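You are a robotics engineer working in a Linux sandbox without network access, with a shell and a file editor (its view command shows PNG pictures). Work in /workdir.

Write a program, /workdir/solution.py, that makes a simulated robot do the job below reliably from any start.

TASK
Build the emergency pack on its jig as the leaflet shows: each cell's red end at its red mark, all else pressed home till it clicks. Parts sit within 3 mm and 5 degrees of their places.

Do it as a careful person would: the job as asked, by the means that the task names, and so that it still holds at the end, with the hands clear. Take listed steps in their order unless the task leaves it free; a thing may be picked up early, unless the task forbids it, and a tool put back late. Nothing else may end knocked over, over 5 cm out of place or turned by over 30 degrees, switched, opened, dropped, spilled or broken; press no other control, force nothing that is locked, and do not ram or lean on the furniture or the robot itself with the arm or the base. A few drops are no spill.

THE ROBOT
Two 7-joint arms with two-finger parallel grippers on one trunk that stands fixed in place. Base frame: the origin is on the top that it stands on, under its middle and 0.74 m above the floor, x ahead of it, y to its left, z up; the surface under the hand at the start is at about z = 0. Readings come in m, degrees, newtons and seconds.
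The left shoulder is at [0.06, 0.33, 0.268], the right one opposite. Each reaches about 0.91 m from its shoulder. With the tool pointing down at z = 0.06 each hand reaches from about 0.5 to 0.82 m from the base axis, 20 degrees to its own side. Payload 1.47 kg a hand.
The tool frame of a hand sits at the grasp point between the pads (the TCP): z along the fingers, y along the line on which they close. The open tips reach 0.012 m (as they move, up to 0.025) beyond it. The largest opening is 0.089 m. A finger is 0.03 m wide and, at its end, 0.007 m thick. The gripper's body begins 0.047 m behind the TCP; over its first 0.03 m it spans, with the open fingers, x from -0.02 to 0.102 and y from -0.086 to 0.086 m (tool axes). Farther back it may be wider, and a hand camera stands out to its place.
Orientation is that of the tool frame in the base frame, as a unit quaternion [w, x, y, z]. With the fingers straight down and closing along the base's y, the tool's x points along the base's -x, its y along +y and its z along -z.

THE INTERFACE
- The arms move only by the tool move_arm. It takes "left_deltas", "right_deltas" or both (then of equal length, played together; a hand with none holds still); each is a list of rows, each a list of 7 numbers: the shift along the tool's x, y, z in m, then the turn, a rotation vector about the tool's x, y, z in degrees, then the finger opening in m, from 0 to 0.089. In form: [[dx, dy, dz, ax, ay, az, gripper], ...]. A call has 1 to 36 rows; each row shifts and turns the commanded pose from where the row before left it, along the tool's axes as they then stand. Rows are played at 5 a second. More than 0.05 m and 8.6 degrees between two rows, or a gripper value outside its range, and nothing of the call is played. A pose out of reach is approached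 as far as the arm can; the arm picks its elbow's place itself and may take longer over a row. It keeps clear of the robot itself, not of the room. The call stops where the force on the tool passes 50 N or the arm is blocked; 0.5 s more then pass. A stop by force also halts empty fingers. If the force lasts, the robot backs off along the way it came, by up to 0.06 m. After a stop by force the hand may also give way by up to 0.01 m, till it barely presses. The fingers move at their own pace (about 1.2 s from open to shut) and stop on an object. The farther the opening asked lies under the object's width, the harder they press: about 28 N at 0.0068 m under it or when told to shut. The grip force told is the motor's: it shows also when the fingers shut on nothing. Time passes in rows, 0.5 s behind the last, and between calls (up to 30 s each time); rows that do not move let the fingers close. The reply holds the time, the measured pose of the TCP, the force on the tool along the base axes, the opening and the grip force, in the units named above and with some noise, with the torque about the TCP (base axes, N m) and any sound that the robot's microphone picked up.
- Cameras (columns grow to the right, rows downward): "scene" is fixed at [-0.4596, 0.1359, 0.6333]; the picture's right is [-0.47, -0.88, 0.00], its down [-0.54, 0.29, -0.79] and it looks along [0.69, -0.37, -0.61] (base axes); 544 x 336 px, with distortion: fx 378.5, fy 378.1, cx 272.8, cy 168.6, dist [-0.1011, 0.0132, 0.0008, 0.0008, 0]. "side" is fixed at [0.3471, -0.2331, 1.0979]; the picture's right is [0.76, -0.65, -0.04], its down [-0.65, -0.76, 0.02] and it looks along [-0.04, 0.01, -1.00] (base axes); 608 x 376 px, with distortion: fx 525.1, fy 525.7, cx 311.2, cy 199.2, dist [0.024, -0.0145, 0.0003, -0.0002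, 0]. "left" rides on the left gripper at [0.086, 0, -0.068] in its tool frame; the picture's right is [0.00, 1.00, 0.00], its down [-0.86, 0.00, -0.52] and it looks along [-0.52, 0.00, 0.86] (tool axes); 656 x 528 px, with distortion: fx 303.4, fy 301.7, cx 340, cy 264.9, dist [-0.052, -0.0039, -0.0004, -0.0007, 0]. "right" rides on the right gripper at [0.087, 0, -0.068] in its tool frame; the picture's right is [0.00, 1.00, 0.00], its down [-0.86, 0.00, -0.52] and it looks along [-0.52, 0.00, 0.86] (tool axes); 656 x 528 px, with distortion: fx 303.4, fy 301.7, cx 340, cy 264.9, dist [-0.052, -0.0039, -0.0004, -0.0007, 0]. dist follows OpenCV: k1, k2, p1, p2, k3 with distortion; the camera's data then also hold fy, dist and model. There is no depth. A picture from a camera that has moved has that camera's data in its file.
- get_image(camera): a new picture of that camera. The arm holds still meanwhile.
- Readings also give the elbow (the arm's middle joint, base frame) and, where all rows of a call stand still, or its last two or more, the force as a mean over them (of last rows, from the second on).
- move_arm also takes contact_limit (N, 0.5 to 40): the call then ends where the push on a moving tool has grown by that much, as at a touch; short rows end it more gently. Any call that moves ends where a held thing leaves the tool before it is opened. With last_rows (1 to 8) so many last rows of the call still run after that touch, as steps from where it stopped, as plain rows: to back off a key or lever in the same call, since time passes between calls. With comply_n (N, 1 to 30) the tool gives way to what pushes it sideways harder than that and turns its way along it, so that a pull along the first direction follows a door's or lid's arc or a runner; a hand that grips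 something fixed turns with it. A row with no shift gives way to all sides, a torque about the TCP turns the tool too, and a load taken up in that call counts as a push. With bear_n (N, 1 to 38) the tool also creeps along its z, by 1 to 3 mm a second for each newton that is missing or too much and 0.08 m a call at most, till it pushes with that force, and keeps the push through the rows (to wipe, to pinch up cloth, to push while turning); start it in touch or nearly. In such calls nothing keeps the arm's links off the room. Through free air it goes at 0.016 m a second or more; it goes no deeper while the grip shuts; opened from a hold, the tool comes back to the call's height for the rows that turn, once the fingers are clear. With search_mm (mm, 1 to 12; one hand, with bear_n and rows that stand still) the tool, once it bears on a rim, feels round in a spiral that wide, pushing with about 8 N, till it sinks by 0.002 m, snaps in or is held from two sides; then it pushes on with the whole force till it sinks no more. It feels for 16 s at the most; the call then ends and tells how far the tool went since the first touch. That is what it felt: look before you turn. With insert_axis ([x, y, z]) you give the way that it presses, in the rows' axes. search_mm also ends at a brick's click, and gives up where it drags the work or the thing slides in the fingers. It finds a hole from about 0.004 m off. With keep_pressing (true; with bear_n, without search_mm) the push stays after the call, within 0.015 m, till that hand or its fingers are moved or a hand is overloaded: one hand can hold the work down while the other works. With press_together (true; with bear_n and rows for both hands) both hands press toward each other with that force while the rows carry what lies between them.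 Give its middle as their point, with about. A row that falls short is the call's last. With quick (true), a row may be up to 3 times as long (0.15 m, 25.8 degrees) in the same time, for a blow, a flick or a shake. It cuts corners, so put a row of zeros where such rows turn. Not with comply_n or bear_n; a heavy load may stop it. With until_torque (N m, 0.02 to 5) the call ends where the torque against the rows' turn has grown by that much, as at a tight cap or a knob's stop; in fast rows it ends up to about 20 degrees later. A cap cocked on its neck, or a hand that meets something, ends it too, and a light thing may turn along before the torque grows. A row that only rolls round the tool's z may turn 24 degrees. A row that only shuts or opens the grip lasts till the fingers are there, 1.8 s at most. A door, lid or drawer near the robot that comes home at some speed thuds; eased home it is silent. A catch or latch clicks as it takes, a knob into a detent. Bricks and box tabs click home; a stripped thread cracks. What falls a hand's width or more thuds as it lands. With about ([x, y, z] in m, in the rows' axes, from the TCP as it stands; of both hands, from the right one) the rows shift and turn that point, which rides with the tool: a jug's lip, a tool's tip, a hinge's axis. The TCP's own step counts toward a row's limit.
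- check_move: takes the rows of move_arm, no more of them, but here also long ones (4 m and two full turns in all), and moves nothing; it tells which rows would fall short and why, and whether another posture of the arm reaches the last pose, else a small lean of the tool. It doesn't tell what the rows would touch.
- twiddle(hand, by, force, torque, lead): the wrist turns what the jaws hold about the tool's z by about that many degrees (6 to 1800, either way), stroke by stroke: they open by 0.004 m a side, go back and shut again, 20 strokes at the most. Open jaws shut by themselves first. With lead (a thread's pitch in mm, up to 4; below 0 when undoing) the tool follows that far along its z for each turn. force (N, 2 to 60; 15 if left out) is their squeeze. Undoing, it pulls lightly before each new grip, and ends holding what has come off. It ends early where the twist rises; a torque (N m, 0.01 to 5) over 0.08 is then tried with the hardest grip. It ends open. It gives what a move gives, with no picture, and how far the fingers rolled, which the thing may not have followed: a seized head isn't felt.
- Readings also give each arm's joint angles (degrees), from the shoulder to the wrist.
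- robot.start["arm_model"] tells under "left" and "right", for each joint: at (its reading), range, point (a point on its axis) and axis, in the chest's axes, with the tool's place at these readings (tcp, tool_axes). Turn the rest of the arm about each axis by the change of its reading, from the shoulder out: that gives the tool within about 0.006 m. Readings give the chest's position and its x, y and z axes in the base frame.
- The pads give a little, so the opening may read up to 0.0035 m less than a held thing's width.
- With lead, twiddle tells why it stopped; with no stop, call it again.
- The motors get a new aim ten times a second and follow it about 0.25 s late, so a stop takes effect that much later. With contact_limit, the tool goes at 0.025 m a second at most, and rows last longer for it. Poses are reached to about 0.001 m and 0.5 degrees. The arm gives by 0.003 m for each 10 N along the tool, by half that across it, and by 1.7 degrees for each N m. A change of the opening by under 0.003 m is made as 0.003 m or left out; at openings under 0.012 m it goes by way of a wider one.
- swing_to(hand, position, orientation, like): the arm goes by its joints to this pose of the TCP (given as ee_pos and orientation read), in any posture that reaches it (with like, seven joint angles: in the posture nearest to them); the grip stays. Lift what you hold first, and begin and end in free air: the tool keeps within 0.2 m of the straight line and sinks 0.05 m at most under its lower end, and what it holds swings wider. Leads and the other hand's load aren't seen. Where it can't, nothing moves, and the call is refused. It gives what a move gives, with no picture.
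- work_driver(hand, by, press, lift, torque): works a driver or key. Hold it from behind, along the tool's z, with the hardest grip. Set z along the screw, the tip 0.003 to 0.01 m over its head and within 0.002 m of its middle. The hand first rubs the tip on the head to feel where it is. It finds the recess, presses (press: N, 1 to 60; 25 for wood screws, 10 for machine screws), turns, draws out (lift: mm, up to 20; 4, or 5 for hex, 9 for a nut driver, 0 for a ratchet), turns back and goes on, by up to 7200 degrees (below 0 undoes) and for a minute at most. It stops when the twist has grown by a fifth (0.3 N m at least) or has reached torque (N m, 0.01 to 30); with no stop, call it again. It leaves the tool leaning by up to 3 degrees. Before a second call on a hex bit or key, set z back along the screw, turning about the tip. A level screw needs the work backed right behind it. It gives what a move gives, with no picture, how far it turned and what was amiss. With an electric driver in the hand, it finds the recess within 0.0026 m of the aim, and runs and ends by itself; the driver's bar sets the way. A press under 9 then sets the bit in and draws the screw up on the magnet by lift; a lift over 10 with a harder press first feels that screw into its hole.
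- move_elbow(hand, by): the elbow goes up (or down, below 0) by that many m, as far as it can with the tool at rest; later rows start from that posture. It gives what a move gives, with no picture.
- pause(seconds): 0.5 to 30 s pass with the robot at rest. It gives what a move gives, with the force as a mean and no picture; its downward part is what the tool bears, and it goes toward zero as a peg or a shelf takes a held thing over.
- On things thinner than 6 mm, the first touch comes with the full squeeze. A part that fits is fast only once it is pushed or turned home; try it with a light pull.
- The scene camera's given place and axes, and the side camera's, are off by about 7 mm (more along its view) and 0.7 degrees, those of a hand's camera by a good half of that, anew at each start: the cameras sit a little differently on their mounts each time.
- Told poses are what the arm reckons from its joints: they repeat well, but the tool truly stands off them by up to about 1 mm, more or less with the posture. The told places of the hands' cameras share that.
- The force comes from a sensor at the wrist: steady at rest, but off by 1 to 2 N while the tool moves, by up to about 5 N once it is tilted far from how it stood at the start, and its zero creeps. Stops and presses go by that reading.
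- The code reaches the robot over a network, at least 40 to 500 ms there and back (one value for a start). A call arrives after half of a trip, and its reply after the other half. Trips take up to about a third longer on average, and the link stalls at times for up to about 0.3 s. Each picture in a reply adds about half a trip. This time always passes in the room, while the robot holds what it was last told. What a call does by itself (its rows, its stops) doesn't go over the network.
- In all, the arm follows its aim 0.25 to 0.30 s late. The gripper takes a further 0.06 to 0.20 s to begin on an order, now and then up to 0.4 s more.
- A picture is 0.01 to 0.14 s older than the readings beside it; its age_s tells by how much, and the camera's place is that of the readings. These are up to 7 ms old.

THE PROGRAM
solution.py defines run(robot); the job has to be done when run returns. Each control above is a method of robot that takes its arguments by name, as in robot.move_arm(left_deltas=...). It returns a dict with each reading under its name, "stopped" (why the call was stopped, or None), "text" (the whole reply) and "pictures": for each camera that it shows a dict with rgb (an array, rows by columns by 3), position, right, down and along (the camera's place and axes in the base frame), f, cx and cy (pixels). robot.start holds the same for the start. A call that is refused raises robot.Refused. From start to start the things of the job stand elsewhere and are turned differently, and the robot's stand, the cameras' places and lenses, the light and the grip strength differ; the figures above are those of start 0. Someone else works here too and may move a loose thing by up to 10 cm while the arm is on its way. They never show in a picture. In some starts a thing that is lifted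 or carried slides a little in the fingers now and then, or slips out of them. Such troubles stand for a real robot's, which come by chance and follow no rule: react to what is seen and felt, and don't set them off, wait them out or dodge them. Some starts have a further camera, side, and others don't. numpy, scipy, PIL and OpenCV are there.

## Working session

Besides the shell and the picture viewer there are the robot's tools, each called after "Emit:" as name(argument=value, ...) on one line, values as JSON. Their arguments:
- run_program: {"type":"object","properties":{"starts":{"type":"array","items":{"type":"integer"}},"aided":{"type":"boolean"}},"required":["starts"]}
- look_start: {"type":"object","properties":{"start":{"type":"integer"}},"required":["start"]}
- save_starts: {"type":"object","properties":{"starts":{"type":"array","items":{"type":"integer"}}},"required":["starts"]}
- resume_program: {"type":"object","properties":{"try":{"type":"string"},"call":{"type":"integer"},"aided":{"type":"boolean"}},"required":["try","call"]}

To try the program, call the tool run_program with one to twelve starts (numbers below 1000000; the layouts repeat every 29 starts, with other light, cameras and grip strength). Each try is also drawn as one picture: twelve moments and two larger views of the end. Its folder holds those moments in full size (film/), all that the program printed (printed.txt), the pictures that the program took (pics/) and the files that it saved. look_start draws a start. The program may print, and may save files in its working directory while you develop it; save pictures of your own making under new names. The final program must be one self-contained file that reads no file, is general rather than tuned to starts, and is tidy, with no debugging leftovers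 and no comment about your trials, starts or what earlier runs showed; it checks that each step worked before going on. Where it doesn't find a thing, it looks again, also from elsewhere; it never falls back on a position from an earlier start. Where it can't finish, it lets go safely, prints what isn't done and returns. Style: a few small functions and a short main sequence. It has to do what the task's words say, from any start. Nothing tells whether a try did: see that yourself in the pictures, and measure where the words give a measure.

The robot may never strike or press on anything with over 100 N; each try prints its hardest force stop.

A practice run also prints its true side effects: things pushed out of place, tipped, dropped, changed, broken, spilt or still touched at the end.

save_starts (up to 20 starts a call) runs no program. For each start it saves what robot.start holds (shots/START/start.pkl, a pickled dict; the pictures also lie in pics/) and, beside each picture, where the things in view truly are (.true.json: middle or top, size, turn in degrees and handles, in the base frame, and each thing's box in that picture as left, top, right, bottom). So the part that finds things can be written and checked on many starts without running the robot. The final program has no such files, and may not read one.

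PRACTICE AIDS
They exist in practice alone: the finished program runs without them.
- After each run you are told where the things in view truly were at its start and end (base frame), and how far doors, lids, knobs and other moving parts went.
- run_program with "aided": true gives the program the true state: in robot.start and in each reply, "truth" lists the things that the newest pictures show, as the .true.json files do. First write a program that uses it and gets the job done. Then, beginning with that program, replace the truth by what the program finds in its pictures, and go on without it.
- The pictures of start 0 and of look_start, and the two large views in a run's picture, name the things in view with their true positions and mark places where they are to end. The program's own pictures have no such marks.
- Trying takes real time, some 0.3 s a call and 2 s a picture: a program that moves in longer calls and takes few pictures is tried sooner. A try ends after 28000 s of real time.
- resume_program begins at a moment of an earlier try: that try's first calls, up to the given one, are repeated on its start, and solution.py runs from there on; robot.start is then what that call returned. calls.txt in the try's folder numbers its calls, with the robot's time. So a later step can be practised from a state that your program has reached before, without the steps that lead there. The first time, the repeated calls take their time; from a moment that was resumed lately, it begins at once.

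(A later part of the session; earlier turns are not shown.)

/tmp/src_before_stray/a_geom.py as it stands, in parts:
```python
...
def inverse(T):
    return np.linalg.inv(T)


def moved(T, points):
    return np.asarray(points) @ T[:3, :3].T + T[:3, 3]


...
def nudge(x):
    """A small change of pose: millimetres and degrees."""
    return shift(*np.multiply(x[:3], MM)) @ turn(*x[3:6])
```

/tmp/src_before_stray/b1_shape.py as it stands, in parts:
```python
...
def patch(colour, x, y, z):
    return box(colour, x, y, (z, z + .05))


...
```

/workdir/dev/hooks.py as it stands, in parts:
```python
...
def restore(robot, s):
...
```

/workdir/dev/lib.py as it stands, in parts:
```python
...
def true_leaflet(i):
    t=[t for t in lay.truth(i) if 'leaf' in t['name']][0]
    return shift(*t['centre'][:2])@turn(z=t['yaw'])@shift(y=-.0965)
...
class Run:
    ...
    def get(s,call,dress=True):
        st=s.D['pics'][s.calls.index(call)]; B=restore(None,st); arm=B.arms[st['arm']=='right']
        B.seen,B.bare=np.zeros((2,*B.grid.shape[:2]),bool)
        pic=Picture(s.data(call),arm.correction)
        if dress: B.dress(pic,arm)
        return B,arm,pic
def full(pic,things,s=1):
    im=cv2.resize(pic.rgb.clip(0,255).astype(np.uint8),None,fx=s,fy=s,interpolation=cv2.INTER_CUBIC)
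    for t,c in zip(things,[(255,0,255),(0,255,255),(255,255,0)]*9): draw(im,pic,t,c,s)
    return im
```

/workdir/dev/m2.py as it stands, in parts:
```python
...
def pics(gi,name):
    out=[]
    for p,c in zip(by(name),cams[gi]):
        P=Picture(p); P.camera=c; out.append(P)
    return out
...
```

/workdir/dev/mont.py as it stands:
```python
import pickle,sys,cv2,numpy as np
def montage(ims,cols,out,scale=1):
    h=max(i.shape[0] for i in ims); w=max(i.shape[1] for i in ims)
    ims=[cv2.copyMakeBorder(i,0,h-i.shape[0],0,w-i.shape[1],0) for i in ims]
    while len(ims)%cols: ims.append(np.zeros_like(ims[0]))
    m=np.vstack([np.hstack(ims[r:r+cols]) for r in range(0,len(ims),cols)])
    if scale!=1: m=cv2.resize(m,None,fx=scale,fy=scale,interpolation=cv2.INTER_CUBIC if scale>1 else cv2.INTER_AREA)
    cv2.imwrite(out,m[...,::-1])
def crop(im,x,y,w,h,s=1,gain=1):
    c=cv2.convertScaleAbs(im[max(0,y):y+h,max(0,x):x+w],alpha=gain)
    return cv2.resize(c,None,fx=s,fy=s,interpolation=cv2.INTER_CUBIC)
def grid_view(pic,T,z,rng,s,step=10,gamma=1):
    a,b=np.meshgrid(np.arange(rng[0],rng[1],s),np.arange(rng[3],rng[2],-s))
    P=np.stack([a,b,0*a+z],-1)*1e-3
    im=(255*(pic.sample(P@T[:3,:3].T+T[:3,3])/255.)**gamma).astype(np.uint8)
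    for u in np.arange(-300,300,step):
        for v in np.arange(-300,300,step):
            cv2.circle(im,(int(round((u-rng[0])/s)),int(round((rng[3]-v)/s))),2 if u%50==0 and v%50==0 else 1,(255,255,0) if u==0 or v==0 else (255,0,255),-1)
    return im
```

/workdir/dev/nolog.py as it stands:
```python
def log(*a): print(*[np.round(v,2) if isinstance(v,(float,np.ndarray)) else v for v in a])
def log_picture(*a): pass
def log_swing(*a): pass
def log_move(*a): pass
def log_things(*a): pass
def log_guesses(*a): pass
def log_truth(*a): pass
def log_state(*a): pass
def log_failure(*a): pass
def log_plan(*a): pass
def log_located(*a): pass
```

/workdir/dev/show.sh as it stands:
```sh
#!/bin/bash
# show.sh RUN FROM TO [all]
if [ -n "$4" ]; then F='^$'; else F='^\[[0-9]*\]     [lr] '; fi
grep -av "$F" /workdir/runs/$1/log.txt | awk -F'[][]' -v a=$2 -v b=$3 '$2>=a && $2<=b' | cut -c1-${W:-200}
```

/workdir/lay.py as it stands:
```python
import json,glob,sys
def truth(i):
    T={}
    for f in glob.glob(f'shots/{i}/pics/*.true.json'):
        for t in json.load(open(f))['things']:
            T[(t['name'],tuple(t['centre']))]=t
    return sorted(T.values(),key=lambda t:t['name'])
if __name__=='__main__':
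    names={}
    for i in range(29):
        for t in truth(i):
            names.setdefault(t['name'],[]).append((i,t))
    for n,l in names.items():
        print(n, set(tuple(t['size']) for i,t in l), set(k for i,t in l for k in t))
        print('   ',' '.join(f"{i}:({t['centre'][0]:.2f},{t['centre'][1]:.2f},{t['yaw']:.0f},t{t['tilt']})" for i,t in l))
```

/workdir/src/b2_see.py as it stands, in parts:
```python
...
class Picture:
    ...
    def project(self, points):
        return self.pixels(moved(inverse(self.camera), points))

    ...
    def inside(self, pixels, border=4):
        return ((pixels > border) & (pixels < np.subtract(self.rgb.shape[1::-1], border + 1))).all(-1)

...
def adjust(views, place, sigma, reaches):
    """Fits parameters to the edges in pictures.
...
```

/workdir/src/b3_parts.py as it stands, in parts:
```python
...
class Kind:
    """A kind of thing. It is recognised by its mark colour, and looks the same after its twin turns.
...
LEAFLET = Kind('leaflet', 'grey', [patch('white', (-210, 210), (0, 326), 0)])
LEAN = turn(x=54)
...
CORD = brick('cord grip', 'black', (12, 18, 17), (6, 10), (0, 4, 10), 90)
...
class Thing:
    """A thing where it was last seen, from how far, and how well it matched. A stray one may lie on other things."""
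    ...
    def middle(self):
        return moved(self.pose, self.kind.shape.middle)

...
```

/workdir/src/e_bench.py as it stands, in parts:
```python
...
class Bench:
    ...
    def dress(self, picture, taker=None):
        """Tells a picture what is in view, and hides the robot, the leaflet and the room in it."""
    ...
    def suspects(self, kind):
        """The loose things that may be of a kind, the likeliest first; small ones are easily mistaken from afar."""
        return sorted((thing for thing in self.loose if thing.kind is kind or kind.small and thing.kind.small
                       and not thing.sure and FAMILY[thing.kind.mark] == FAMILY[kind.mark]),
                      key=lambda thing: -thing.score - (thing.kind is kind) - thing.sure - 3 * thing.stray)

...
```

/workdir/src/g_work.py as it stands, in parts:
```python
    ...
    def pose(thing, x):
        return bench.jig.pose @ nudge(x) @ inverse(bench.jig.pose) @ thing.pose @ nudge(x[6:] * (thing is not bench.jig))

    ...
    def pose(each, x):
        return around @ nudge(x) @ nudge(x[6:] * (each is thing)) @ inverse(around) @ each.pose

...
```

Emit:
run_program(starts=[21,1], aided=true)

```text
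start 21: the program ran to its end; ended at 1398 s after 743 calls; force stops 0; side effects: none; picture: runs/026_start21/film.png
truly, at the start (base frame, m): white pack case middle [0.473, -0.126, 0.008], turned -11.0 degrees; charger board middle [0.194, 0.147, 0.01], turned 145.0 degrees; yellow cell middle [0.679, -0.043, 0.015], turned 2.0 degrees; yellow cell middle [0.727, -0.041, 0.015], turned 2.0 degrees; yellow cell middle [0.775, -0.039, 0.015], turned 2.0 degrees; blue relay middle [0.552, -0.019, 0.009], turned 143.0 degrees; red fuse middle [0.51, 0.145, 0.006], turned -35.0 degrees; orange mains terminal middle [0.268, 0.053, 0.007], turned 8.0 degrees; green lamp terminal middle [0.177, 0.045, 0.007], turned 64.0 degrees; cord grip middle [0.214, -0.024, 0.006], turned -123.0 degrees; cord grip middle [0.5, 0.188, 0.006], turned -39.0 degrees; long pack lid middle [0.728, 0.239, 0.015], turned -59.0 degrees; grey terminal cover middle [0.824, -0.139, 0.015], turned 25.0 degrees; red test button middle [0.57, 0.156, 0.007], turned -172.0 degrees; green charge lens middle [0.654, 0.07, 0.007], turned 178.0 degrees; emergency pack leaflet middle [0.398, 0.338, 0.133], turned 9.0 degrees
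truly, at the end (base frame, m): white pack case middle [0.464, 0.057, 0.018], turned 3.0 degrees; charger board middle [0.423, 0.055, 0.026], turned 3.0 degrees; yellow cell middle [0.679, -0.043, 0.015], turned 2.0 degrees; yellow cell middle [0.727, -0.041, 0.015], turned 2.0 degrees; yellow cell middle [0.775, -0.039, 0.015], turned 2.0 degrees; blue relay middle [0.417, 0.065, 0.027], turned 3.0 degrees; red fuse middle [0.418, 0.042, 0.026], turned 2.0 degrees; orange mains terminal middle [0.38, 0.064, 0.026], turned 3.0 degrees; green lamp terminal middle [0.381, 0.042, 0.026], turned -177.0 degrees; cord grip middle [0.221, -0.065, 0.009], turned 154.0 degrees; cord grip middle [0.354, 0.04, 0.023], turned 2.0 degrees; long pack lid middle [0.728, 0.239, 0.015], turned -59.0 degrees; grey terminal cover middle [0.824, -0.139, 0.015], turned 25.0 degrees; red test button middle [0.57, 0.156, 0.007], turned -172.0 degrees; green charge lens middle [0.654, 0.07, 0.007], turned 178.0 degrees
Trying again: dropped for practice.
Trying again: dropped for practice.
Trying again: dropped for practice.
Trying again: dropped for practice.
Trying again: the green terminal is no longer where it was seen.
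Trying again: dropped for practice.
Trying again: dropped for practice.
Trying again: dropped for practice.
Trying again: dropped for practice.
Trying again: no camera can get a view of the place.
Trying again: no camera can get a view of the place.
Trying again: no camera can get a view of the place.
Trying again: no camera can get a view of the place.
Trying again: no camera can get a view of the place.
Trying again: no camera can get a view of the place.
Trying again: no camera can get a view of the place.
Trying again: no camera can get a view of the place.
Trying again: no camera can get a view of the place.
Trying again: no camera can get a view of the place.
Trying again: no camera can get a view of the place.
Trying again: no camera can get a view of the place.
Trying again: no camera can get a view of the place.
Trying again: no camera can get a view of the place.
Not done: the cord grip could not be fitted, so these are not fitted: cord grip, cell, cell, cell, lid, cover, lens, button.
calls 736 t 1398.3 cpu 206

start 1: the program ran to its end; ended at 2514 s after 1331 calls; force stops 0; side effects: none; picture: runs/026_start1/film.png
truly, at the start (base frame, m): white pack case middle [0.216, -0.002, 0.008], turned -87.0 degrees; charger board middle [0.492, 0.316, 0.01], turned 175.0 degrees; yellow cell middle [0.211, -0.189, 0.015], turned -88.0 degrees; yellow cell middle [0.212, -0.237, 0.015], turned -88.0 degrees; yellow cell middle [0.213, -0.285, 0.015], turned -88.0 degrees; red fuse middle [0.295, 0.448, 0.006], turned -99.0 degrees; orange mains terminal middle [0.424, 0.16, 0.007], turned 138.0 degrees; green lamp terminal middle [0.39, 0.236, 0.007], turned 140.0 degrees; cord grip middle [0.153, 0.02, 0.006], turned 38.0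 degrees; cord grip middle [0.271, 0.364, 0.006], turned -113.0 degrees; long pack lid middle [0.386, -0.256, 0.015], turned 84.0 degrees; grey terminal cover middle [0.286, -0.361, 0.015], turned -109.0 degrees; red test button middle [0.425, -0.053, 0.007], turned 97.0 degrees; green charge lens middle [0.436, 0.014, 0.007], turned -84.0 degrees; emergency pack leaflet middle [0.617, 0.02, 0.133], turned -90.0 degrees
truly, at the end (base frame, m): white pack case middle [0.314, 0.024, 0.018], turned -88.0 degrees; charger board middle [0.312, 0.066, 0.026], turned -88.0 degrees; yellow cell middle [0.316, -0.01, 0.025], turned -88.0 degrees; yellow cell middle [0.508, 0.083, 0.011], turned -172.0 degrees; yellow cell middle [0.317, -0.044, 0.025], turned 92.0 degrees; blue relay middle [0.322, 0.071, 0.027], turned -88.0 degrees; red fuse middle [0.299, 0.071, 0.026], turned -88.0 degrees; orange mains terminal middle [0.322, 0.108, 0.026], turned -89.0 degrees; green lamp terminal middle [0.3, 0.108, 0.026], turned 91.0 degrees; cord grip middle [0.299, 0.135, 0.023], turned 92.0 degrees; cord grip middle [0.322, 0.136, 0.023], turned 92.0 degrees; long pack lid middle [0.386, -0.256, 0.015], turned 84.0 degrees; grey terminal cover middle [0.286, -0.361, 0.015], turned -109.0 degrees; red test button middle [0.512, -0.033, 0.008], turned 170.0 degrees; green charge lens middle [0.436, 0.014, 0.007], turned -84.0 degrees; emergency pack leaflet middle [0.617, 0.02, 0.133], turned -90.0 degrees
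Trying again: dropped for practice.
Trying again: dropped for practice.
Trying again: dropped for practice.
Trying again: dropped for practice.
Trying again: the relay is no longer where it was seen.
Trying again: no relay was found.
Trying again: dropped for practice.
Trying again: dropped for practice.
Trying again: dropped for practice.
Trying again: dropped for practice.
Trying again: dropped for practice.
Trying again: dropped for practice.
Trying again: no way was found to take the cell.
Trying again: no way was found to take the cell.
Trying again: no way was found to take the cell.
Trying again: no way was found to take the cell.
Trying again: no way was found to take the cell.
Trying again: no way was found to take the cell.
Trying again: no way was found to take the cell.
Trying again: no way was found to take the cell.
Trying again: no way was found to take the cell.
Trying again: no way was found to take the cell.
Trying again: no way was found to take the cell.
Trying again: no way was found to take the cell.
Trying again: no way was found to take the cell.
Trying again: no way was found to take the cell.
Trying again: no way was found to take the cell.
Trying again: no way was found to take the cell.
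calls 1326 t 2513.5 cpu 195
```

```bash
cd /workdir; for r in 026_start21 026_start1; do echo == $r; grep -a -A1 "located" runs/$r/log.txt | grep -av '^--' | sed 's/  */ /g; s/from seat.*\] \([0-9.]* [TF]\)/\1/' | cut -c1-110 | paste - - | cut -c1-190 | head -24; grep -a "STATE" runs/$r/log.txt | cut -d' ' -f1,3,4 | tr '\n' ' '; echo; done
```

```text
== 026_start21
[59] located case [448.7 65.92 17.9 ] 0.75 False	[59] truth white pack case [-0.7 0.08 0.1 ] yaw 26.0 25.61 tilt 0
[102] located board [467.14 -24.56 8.69] 1.51 False	[102] truth charger board [-1.14 0.56 1.31] yaw 2.0 1.4 tilt 0
[108] located board [467.06 -24.08 8.86] 1.28 False	[108] truth charger board [-1.06 0.08 1.14] yaw 2.0 1.53 tilt 0
[176] located fuse [406.72 47.48 26.93] 0.84 False	[176] truth red fuse [0.28 0.52 0.07] yaw 116.0 115.42 tilt 90
[260] located relay [384.47 130.22 7.59] 1.11 False	[260] truth blue relay [ 0.53 -0.22 0.41] yaw -117.0 62.79 tilt 90
[266] located relay [384.73 130.54 7.74] 1.05 False	[266] truth blue relay [ 0.27 -0.54 0.26] yaw -117.0 -27.85 tilt 90
[395] located green terminal [395.23 68.92 26.46] 0.79 False	[395] truth green lamp terminal [0.77 0.08 0.54] yaw 92.0 -88.23 tilt 80
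[507] located orange terminal [397.7 69.73 29.02] 0.88 False	[507] truth orange mains terminal [-0.7 0.27 0.98] yaw -33.0 -32.56 tilt 104
[616] located cord grip [215.67 84.16 5.94] 1.07 False	[616] truth cord grip [ 0.33 -0.16 0.06] yaw 78.0 -175.18 tilt 90
[625] located cord grip [215.75 84.15 6.56] 1.11 False	[625] truth cord grip [ 0.25 -0.15 -0.56] yaw 78.0 66.96 tilt 90
[717] located None	[717] FAILURE 10 no camera can get a view of the place
[728] located None	[731] things 
[39] 0 case [78] 1 board [130] 2 fuse [236] 3 relay [330] 4 green [460] 5 orange [568] 6 cord [671] 7 cord 
== 026_start1
[58] located case [332.26 35.28 23.67] 0.68 False	[58] truth white pack case [-0.26 -0.28 -0.67] yaw -94.0 -94.01 tilt 3
[103] located board [237.38 33.08 9.2 ] 1.26 False	[103] truth charger board [-0.38 -0.08 0.8 ] yaw -89.0 -88.95 tilt 0
[109] located board [237.18 32.93 9.25] 1.3 False	[109] truth charger board [-0.18 0.07 0.75] yaw -89.0 -89.01 tilt 0
[196] located fuse [246.66 75. 4.71] 1.09 False	[196] truth red fuse [ 0.34 -0. 1.29] yaw 93.0 -87.76 tilt 90
[202] located fuse [246.7 74.73 5.08] 1.17 False	[202] truth red fuse [0.3 0.27 0.92] yaw 93.0 -87.39 tilt 90
[298] located relay [249.11 151.04 7.65] 0.69 False	[298] truth blue relay [-0.11 -0.04 1.35] yaw -78.0 -79.42 tilt 90
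[304] located relay [249.39 150.51 8.19] 1.0 False	[304] truth blue relay [-0.39 0.49 0.81] yaw -78.0 -86.83 tilt 90
[383] located None	[385] things rela(248,151,0.94)
[467] located relay [166.86 144.95 7.94] 0.93 False	[467] truth blue relay [-0.86 0.05 1.06] yaw -97.0 83.11 tilt 90
[500] located relay [566.83 435.6 8.34] 1.53 False	[500] truth blue relay [-0.83 0.4 0.66] yaw -179.0 -179.69 tilt 0
[575] located green terminal [412.79 98.26 7.74] 0.79 False	[575] truth green lamp terminal [0.21 0.74 0.26] yaw 72.0 71.51 tilt 178
[582] located green terminal [413.3 98.24 7.75] 1.01 False	[582] truth green lamp terminal [-0.3 0.76 0.25] yaw 72.0 -108.68 tilt 178
[694] located None	[696] things oran(416,194,0.77) cord(66,171,0.57)
[843] located cord grip [183.57 155.66 5.14] 1.04 False	[843] truth cord grip [0.43 0.34 0.86] yaw 72.0 -108.97 tilt 90
[852] located cord grip [184.52 155.55 5.33] 1.14 False	[852] truth cord grip [-0.52 0.45 0.67] yaw 72.0 52.53 tilt 90
[948] located cord grip [402.82 168.54 8.04] 0.88 False	[948] truth cord grip [0.18 0.46 0.96] yaw 81.0 79.26 tilt 177
[954] located cord grip [403. 168.55 8.23] 1.03 False	[954] truth cord grip [-0. 0.45 0.77] yaw 81.0 81.5 tilt 177
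[1065] located None	[1067] things cell(210,-190,0.87)
[1131] located None	[1133] things 
[1211] located cell [508.2 83.44 10.85] 0.8 False	[1211] truth yellow cell [-0.2 -0.44 0.15] yaw -172.0 -172.01 tilt 75
[1248] located cell [509.11 83.13 10.89] 0.66 False	[1248] truth yellow cell [-1.11 -0.13 0.11] yaw -172.0 -171.28 tilt 75
[1298] located cell [508.9 83.45 10.69] 0.69 False	[1298] truth yellow cell [-0.9 -0.45 0.31] yaw -172.0 -171.89 tilt 75
[1324] located cell [508.37 83.54 10.76] 0.73 False	[1324] truth yellow cell [-0.37 -0.54 0.24] yaw -172.0 -171.64 tilt 75
[38] 0 case [77] 1 board [131] 2 fuse [249] 3 relay [524] 4 green [651] 5 orange [800] 6 cord [899] 7 cord [1023] 8 cell [1107] 9 cell [1178] 10 cell 
```

```bash
cd /workdir && W=170 dev/show.sh 026_start21 670 740 | grep -av "stray" | sed 's/  */ /g' | head -40
```

```text
[671] sits [-0.2 0.15 0.53 -0.02 -0.06 -0.11] [-0.15 -0. -0.37 0.26 -0.06 0.09] 0.71 [0.03]
[671] truth cord grip [ 0.01 -0.35 0.5 ] yaw 2.0 -177.5 tilt 0
[671] STATE 7 cord grip t 1188.2 cpu 84.83
[675] things cord(215,-24,0.98)
[675] guess cord:1.84/0/-123 cord:1.49/0/57 cord:1.35/0/147 cord:1.34/0/-33
[675] plan cord grip tip right 0.64 at [214.33 -23.51 6. ] pitch -15.0 [482.45 -47.95 1.01]
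[679] over cord grip [1.54 0.14] 0.94 [0.96]
[680] truth cord grip [-0.1 1.05 -0. ] yaw -123.0 -122.8 tilt 90
[684] REFUSED it found no way there; nothing moved [ 74.7 -46.1 -10. 166.4 -13.9 45.4 -161.6] [ 45.85 41.08 -1.71 150.05 19.26 -74.14 5.45]
[684] REFUSED it found no way there; nothing moved [ 74.7 -46.1 -10. 166.4 -13.9 45.4 -161.6] [ 60.28 -2.51 -5.86 158.23 2.68 -14.37 -78.08]
[697] things cord(481,-48,1.01)
[697] guess cord:2.10/1/0 cord:1.79/0/-64 cord:1.53/0/116 cord:1.39/-1/113
[697] plan cord grip seat right 0.0 at [480.98 -49.11 8.5 ] pitch -0.0 
[701] over cord grip [0.98 0.35] 0.7 [0.95]
[702] truth cord grip [-0.58 0.22 0.5 ] yaw -157.0 23.67 tilt 0
[709] DROP b cord grip
[709] FAILURE 9 dropped for practice
[717] located None
[717] FAILURE 10 no camera can get a view of the place
[717] FAILURE 11 no camera can get a view of the place
[717] FAILURE 12 no camera can get a view of the place
[721] things 
[722] FAILURE 13 no camera can get a view of the place
[722] FAILURE 14 no camera can get a view of the place
[722] FAILURE 15 no camera can get a view of the place
[722] FAILURE 16 no camera can get a view of the place
[722] FAILURE 17 no camera can get a view of the place
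[722] FAILURE 18 no camera can get a view of the place
[722] FAILURE 19 no camera can get a view of the place
[728] located None
[731] things 
[734] things 
[734] FAILURE 20 no camera can get a view of the place
[735] FAILURE 21 no camera can get a view of the place
[735] FAILURE 22 no camera can get a view of the place
[735] FAILURE 23 no camera can get a view of the place
[736] END t 1398.3 cpu 206.49
```

```bash
cd /workdir && W=150 dev/show.sh 026_start1 304 400 | grep -av "stray\|things $" | sed 's/  */ /g' | head -34; ./r <<'E'
from lib import *
R=Run(26,21); B,arm,pic=R.get(717); print([(t.middle.round(2),round(t.score,2)) for t in B.suspects(CORD)])
R=Run(26,1); print([c for c in R.calls if 300<c<340 or 1200<c<1215])
ims=[]
for c in R.calls[R.calls.index(1211)-2:][:3]:
    B,arm,pic=R.get(c); ims.append(full(pic,[B.leaflet]))
for c in R.calls[R.calls.index(304)+1:][:3]:
    B,arm,pic=R.get(c); ims.append(full(pic,B.loose))
cv2.imwrite('/tmp/a.png',np.vstack([np.hstack(ims[:3]),np.hstack(ims[3:])])[...,::-1])
E
```

```text
[304] located relay [249.39 150.51 8.19] from seat [-89.63 -73.65 -9.29] [-122.55 -11.24 -120.83] 1.0 False
[304] truth blue relay [-0.39 0.49 0.81] yaw -78.0 -86.83 tilt 90
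[307] things rela(247,150,0.83)
[307] guess rela:1.19/0/-139 rela:0.99/0/-70 rela:0.98/0/-169 rela:0.87/0/-52
[307] plan relay move right 0.74 at [250.74 152.85 8. ] pitch 30.0 [192.56 108.5 8. ]
[311] over relay [ 6.48 24.53] 0.22 [0.31]
[311] FAILURE 5 the relay is no longer where it was seen
[323] things rela(242,152,0.68)
[331] things gree(390,236,0.98) rela(247,152,0.95)
[335] things rela(245,151,0.76)
[339] things cell(212,-239,0.88) cell(214,-287,0.87)
[344] things cord(279,477,0.57)
[348] things lid(385,-257,0.83) rela(247,151,0.53)
[357] things cell(211,-188,0.92) cove(287,-360,0.91) cell(212,-236,0.90) cell(214,-284,0.88)
[383] located None
[385] things rela(248,151,0.94)
[389] things cord(381,-154,0.53)
[394] things cord(278,476,0.55)
[399] things cell(212,-237,0.85)
[(array([1.06, 0.48, 0.01]), np.float64(0.71)), (array([0.96, 0.4 , 0.01]), np.float64(0.63)), (array([-0.18,  0.39,  0.01]), np.float64(0.61)), (array([1.05, 0.3 , 0.01]), np.float64(0.61)), (array([0.98, 0.51, 0.01]), np.float64(0.56)), (array([ 1.02, -0.31,  0.01]), np.float64(0.56)), (array([0.94, 0.51, 0.01]), np.float64(0.55)), (array([-0.18,  0.31,  0.01]), np.float64(0.55))]
[302, 304, 307, 311, 316, 321, 323, 329, 331, 333, 335, 337, 339, 1202, 1205, 1208, 1211, 1213]
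```

View /tmp/a.png

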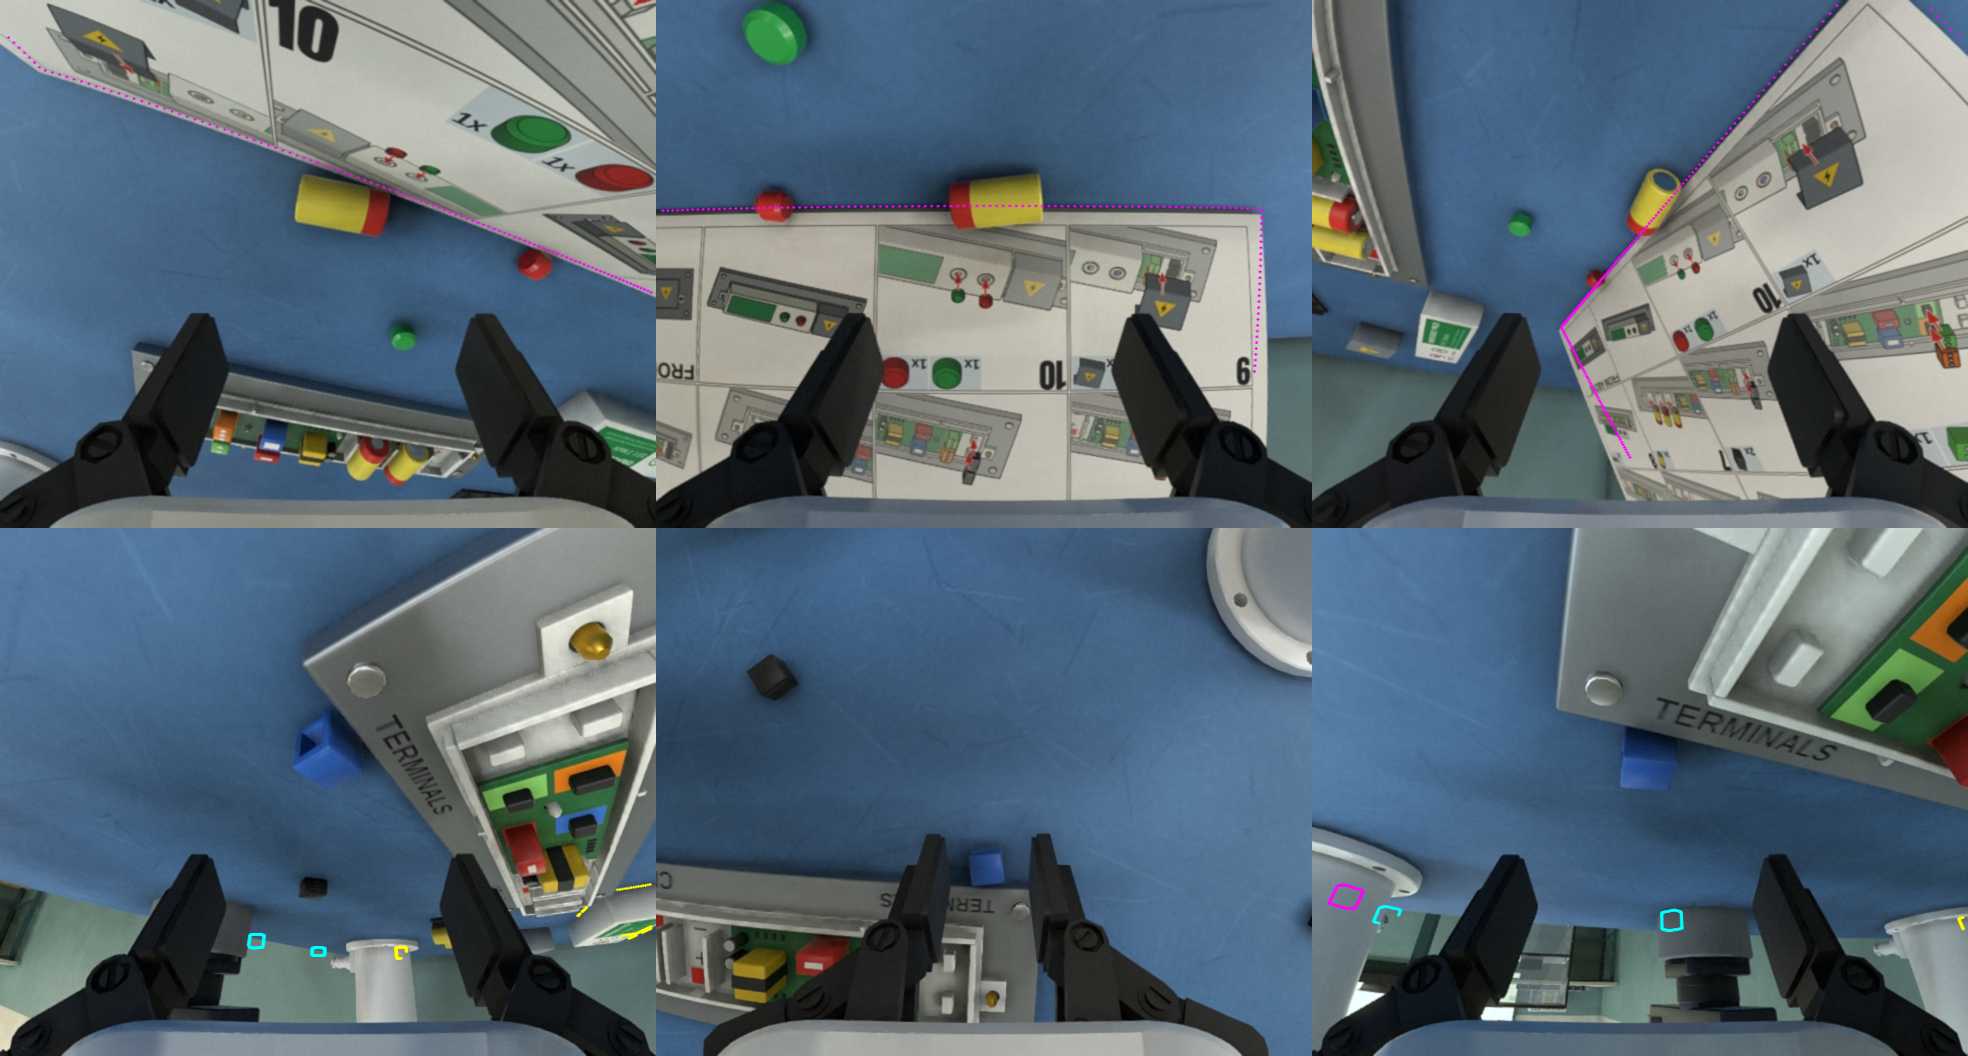

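```bash
cd /workdir && ./r <<'E'
from lib import *
np.set_printoptions(suppress=True,precision=1)
for run,st in ((26,1),(26,21),(25,25),(24,9)):
    R=Run(run,st); pics=[]
    for p in R.D['pics'][12:]:
        B,arm,pic=R.get(p['call'],False)
        px=pic.project(moved(B.leaflet.pose,[(s*.21,y,0) for s in(-1,1) for y in (.1,.2,.3,.326)]))
        loc=moved(inverse(pic.camera)@B.leaflet.pose,[(s*.21,y,0) for s in(-1,1) for y in (.1,.2,.3,.326)])
        if (pic.inside(px)&(loc[:,2]>.05)&(px[:,1]<400)).sum()>=2 and arm.width>.08:
            B.dress(pic,arm); pics.append(pic)
        if len(pics)>=25: break
    L=B.leaflet; base=true_leaflet(st)@LEAN
    x,s=adjust([(p,L) for p in pics],lambda x:[inverse(p.camera)@base@nudge(x) for p in pics],(5,5,5,4,0,1),(30,20,10,5,3,2))
    print(st,len(pics),x,round(s,2))
    L.pose=base@nudge(x)
    if st==1: cv2.imwrite('/tmp/a.png',np.hstack([full(p,[L]) for p in pics[::8][:3]])[...,::-1])
print([t for t in lay.truth(1) if 'leaf' in t['name']])
E
```

```text
1 5 [ 4.5  1.2  1.1 -2.5  0.  -0.8] 0.56Traceback (most recent call last):
  File "/tmp/t_2969.py", line 13, in <module>
    x,s=adjust([(p,L) for p in pics],lambda x:[inverse(p.camera)@base@nudge(x) for p in pics],(5,5,5,4,0,1),(30,20,10,5,3,2))
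        ~~~~~~^^^^^^^^^^^^^^^^^^^^^^^^^^^^^^^^^^^^^^^^^^^^^^^^^^^^^^^^^^^^^^^^^^^^^^^^^^^^^^^^^^^^^^^^^^^^^^^^^^^^^^^^^^^^^^^
  File "/workdir/src/b2_see.py", line 181, in adjust
    clear = np.concatenate(clear)
ValueError: need at least one array to concatenate
```

```bash
cd /workdir && ./r <<'E'
from lib import *
np.set_printoptions(suppress=True,precision=1)
print([t for t in lay.truth(1) if 'leaf' in t['name']])
print([t for t in lay.truth(9) if 'leaf' in t['name']])
ims=[]
for run,st in ((26,1),(25,25),(24,9),(24,2),(24,12)):
    R=Run(run,st); pics=[]
    for p in R.D['pics'][12:]:
        B=restore(None,p); arm=B.arms[p['arm']=='right']; cam=arm.pose@arm.mount
        loc=moved(inverse(cam)@B.leaflet.pose,[(s*.21,y,0) for s in(-1,1) for y in (.12,.2,.3)])
        if ((abs(loc[:,0])<loc[:,2])&(loc[:,1]>-.8*loc[:,2])&(loc[:,1]<.3*loc[:,2])).sum()>=1 and arm.width>.08:
            B,arm,pic=R.get(p['call']); pics.append(pic)
        if len(pics)>=25: break
    if not pics: continue
    base=true_leaflet(st)@LEAN
    for w in (210,213,216):
        L=Thing(Kind('l','grey',[patch('white',(-w,w),(0,326),0)]),base)
        for p in pics: p.scene=p.scene[-1:]
        x,s=adjust([(p,L) for p in pics],lambda x:[inverse(p.camera)@base@nudge(x) for p in pics],(5,5,5,4,0,1),(30,20,10,5,3,2))
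        print(st,len(pics),w,x,round(s,2))
    L=Thing(LEAFLET,base)
    ims+=[full(p,[L]) for p in (pics[0],pics[-1])]
cv2.imwrite('/tmp/a.png',np.vstack([np.hstack(ims[-3:]),np.hstack(ims[-6:-3])])[...,::-1])
E
```

```text
[{'name': 'emergency pack leaflet', 'centre': [0.617, 0.02, 0.133], 'size': [0.42, 0.193, 0.265], 'yaw': -90.0, 'tilt': 0, 'foot_top_z': [0.0, 0.265], 'box': [56, 258, 420, 490]}]
[{'name': 'emergency pack leaflet', 'centre': [0.47, 0.311, 0.133], 'size': [0.42, 0.193, 0.265], 'yaw': -10.0, 'tilt': 0, 'foot_top_z': [0.0, 0.265], 'box': [415, 12, 696, 491]}]
1 5 210 [-17.7   9.    3.3  -6.4   0.   -0.6] 0.45
1 5 213 [-13.6   8.4   3.1  -6.5   0.   -0.6] 0.45
1 5 216 [-6.1  8.3  3.1 -2.4  0.  -0.8] 0.46
25 3 210 [-1.   3.7  3.4 -5.3  0.  -1.2] 0.57
25 3 213 [-2.2  3.5  3.4 -5.4  0.  -1.2] 0.56
25 3 216 [-0.7  3.4  3.3 -1.8  0.  -1.3] 0.57
9 3 210 [-4.1  0.9 -9.2  0.   0.  -1.4] 0.39
9 3 213 [-1.1  0.6 -9.3  0.1  0.  -1.4] 0.39
9 3 216 [-4.7  4.7 -5.5  7.1  0.  -2.3] 0.43
2 25 210 [0.7 3.1 0.8 6.8 0.  0.6] 0.49
2 25 213 [1.  3.2 0.9 1.4 0.  0.6] 0.43
2 25 216 [-0.1  3.2  1.  -3.6  0.   0.6] 0.42
12 25 210 [0.  3.  1.5 5.8 0.  0. ] 0.42
12 25 213 [-2.7  3.1  1.6  4.5  0.  -0. ] 0.36
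12 25 216 [-5.1  3.1  1.6  3.   0.   0. ] 0.34
```

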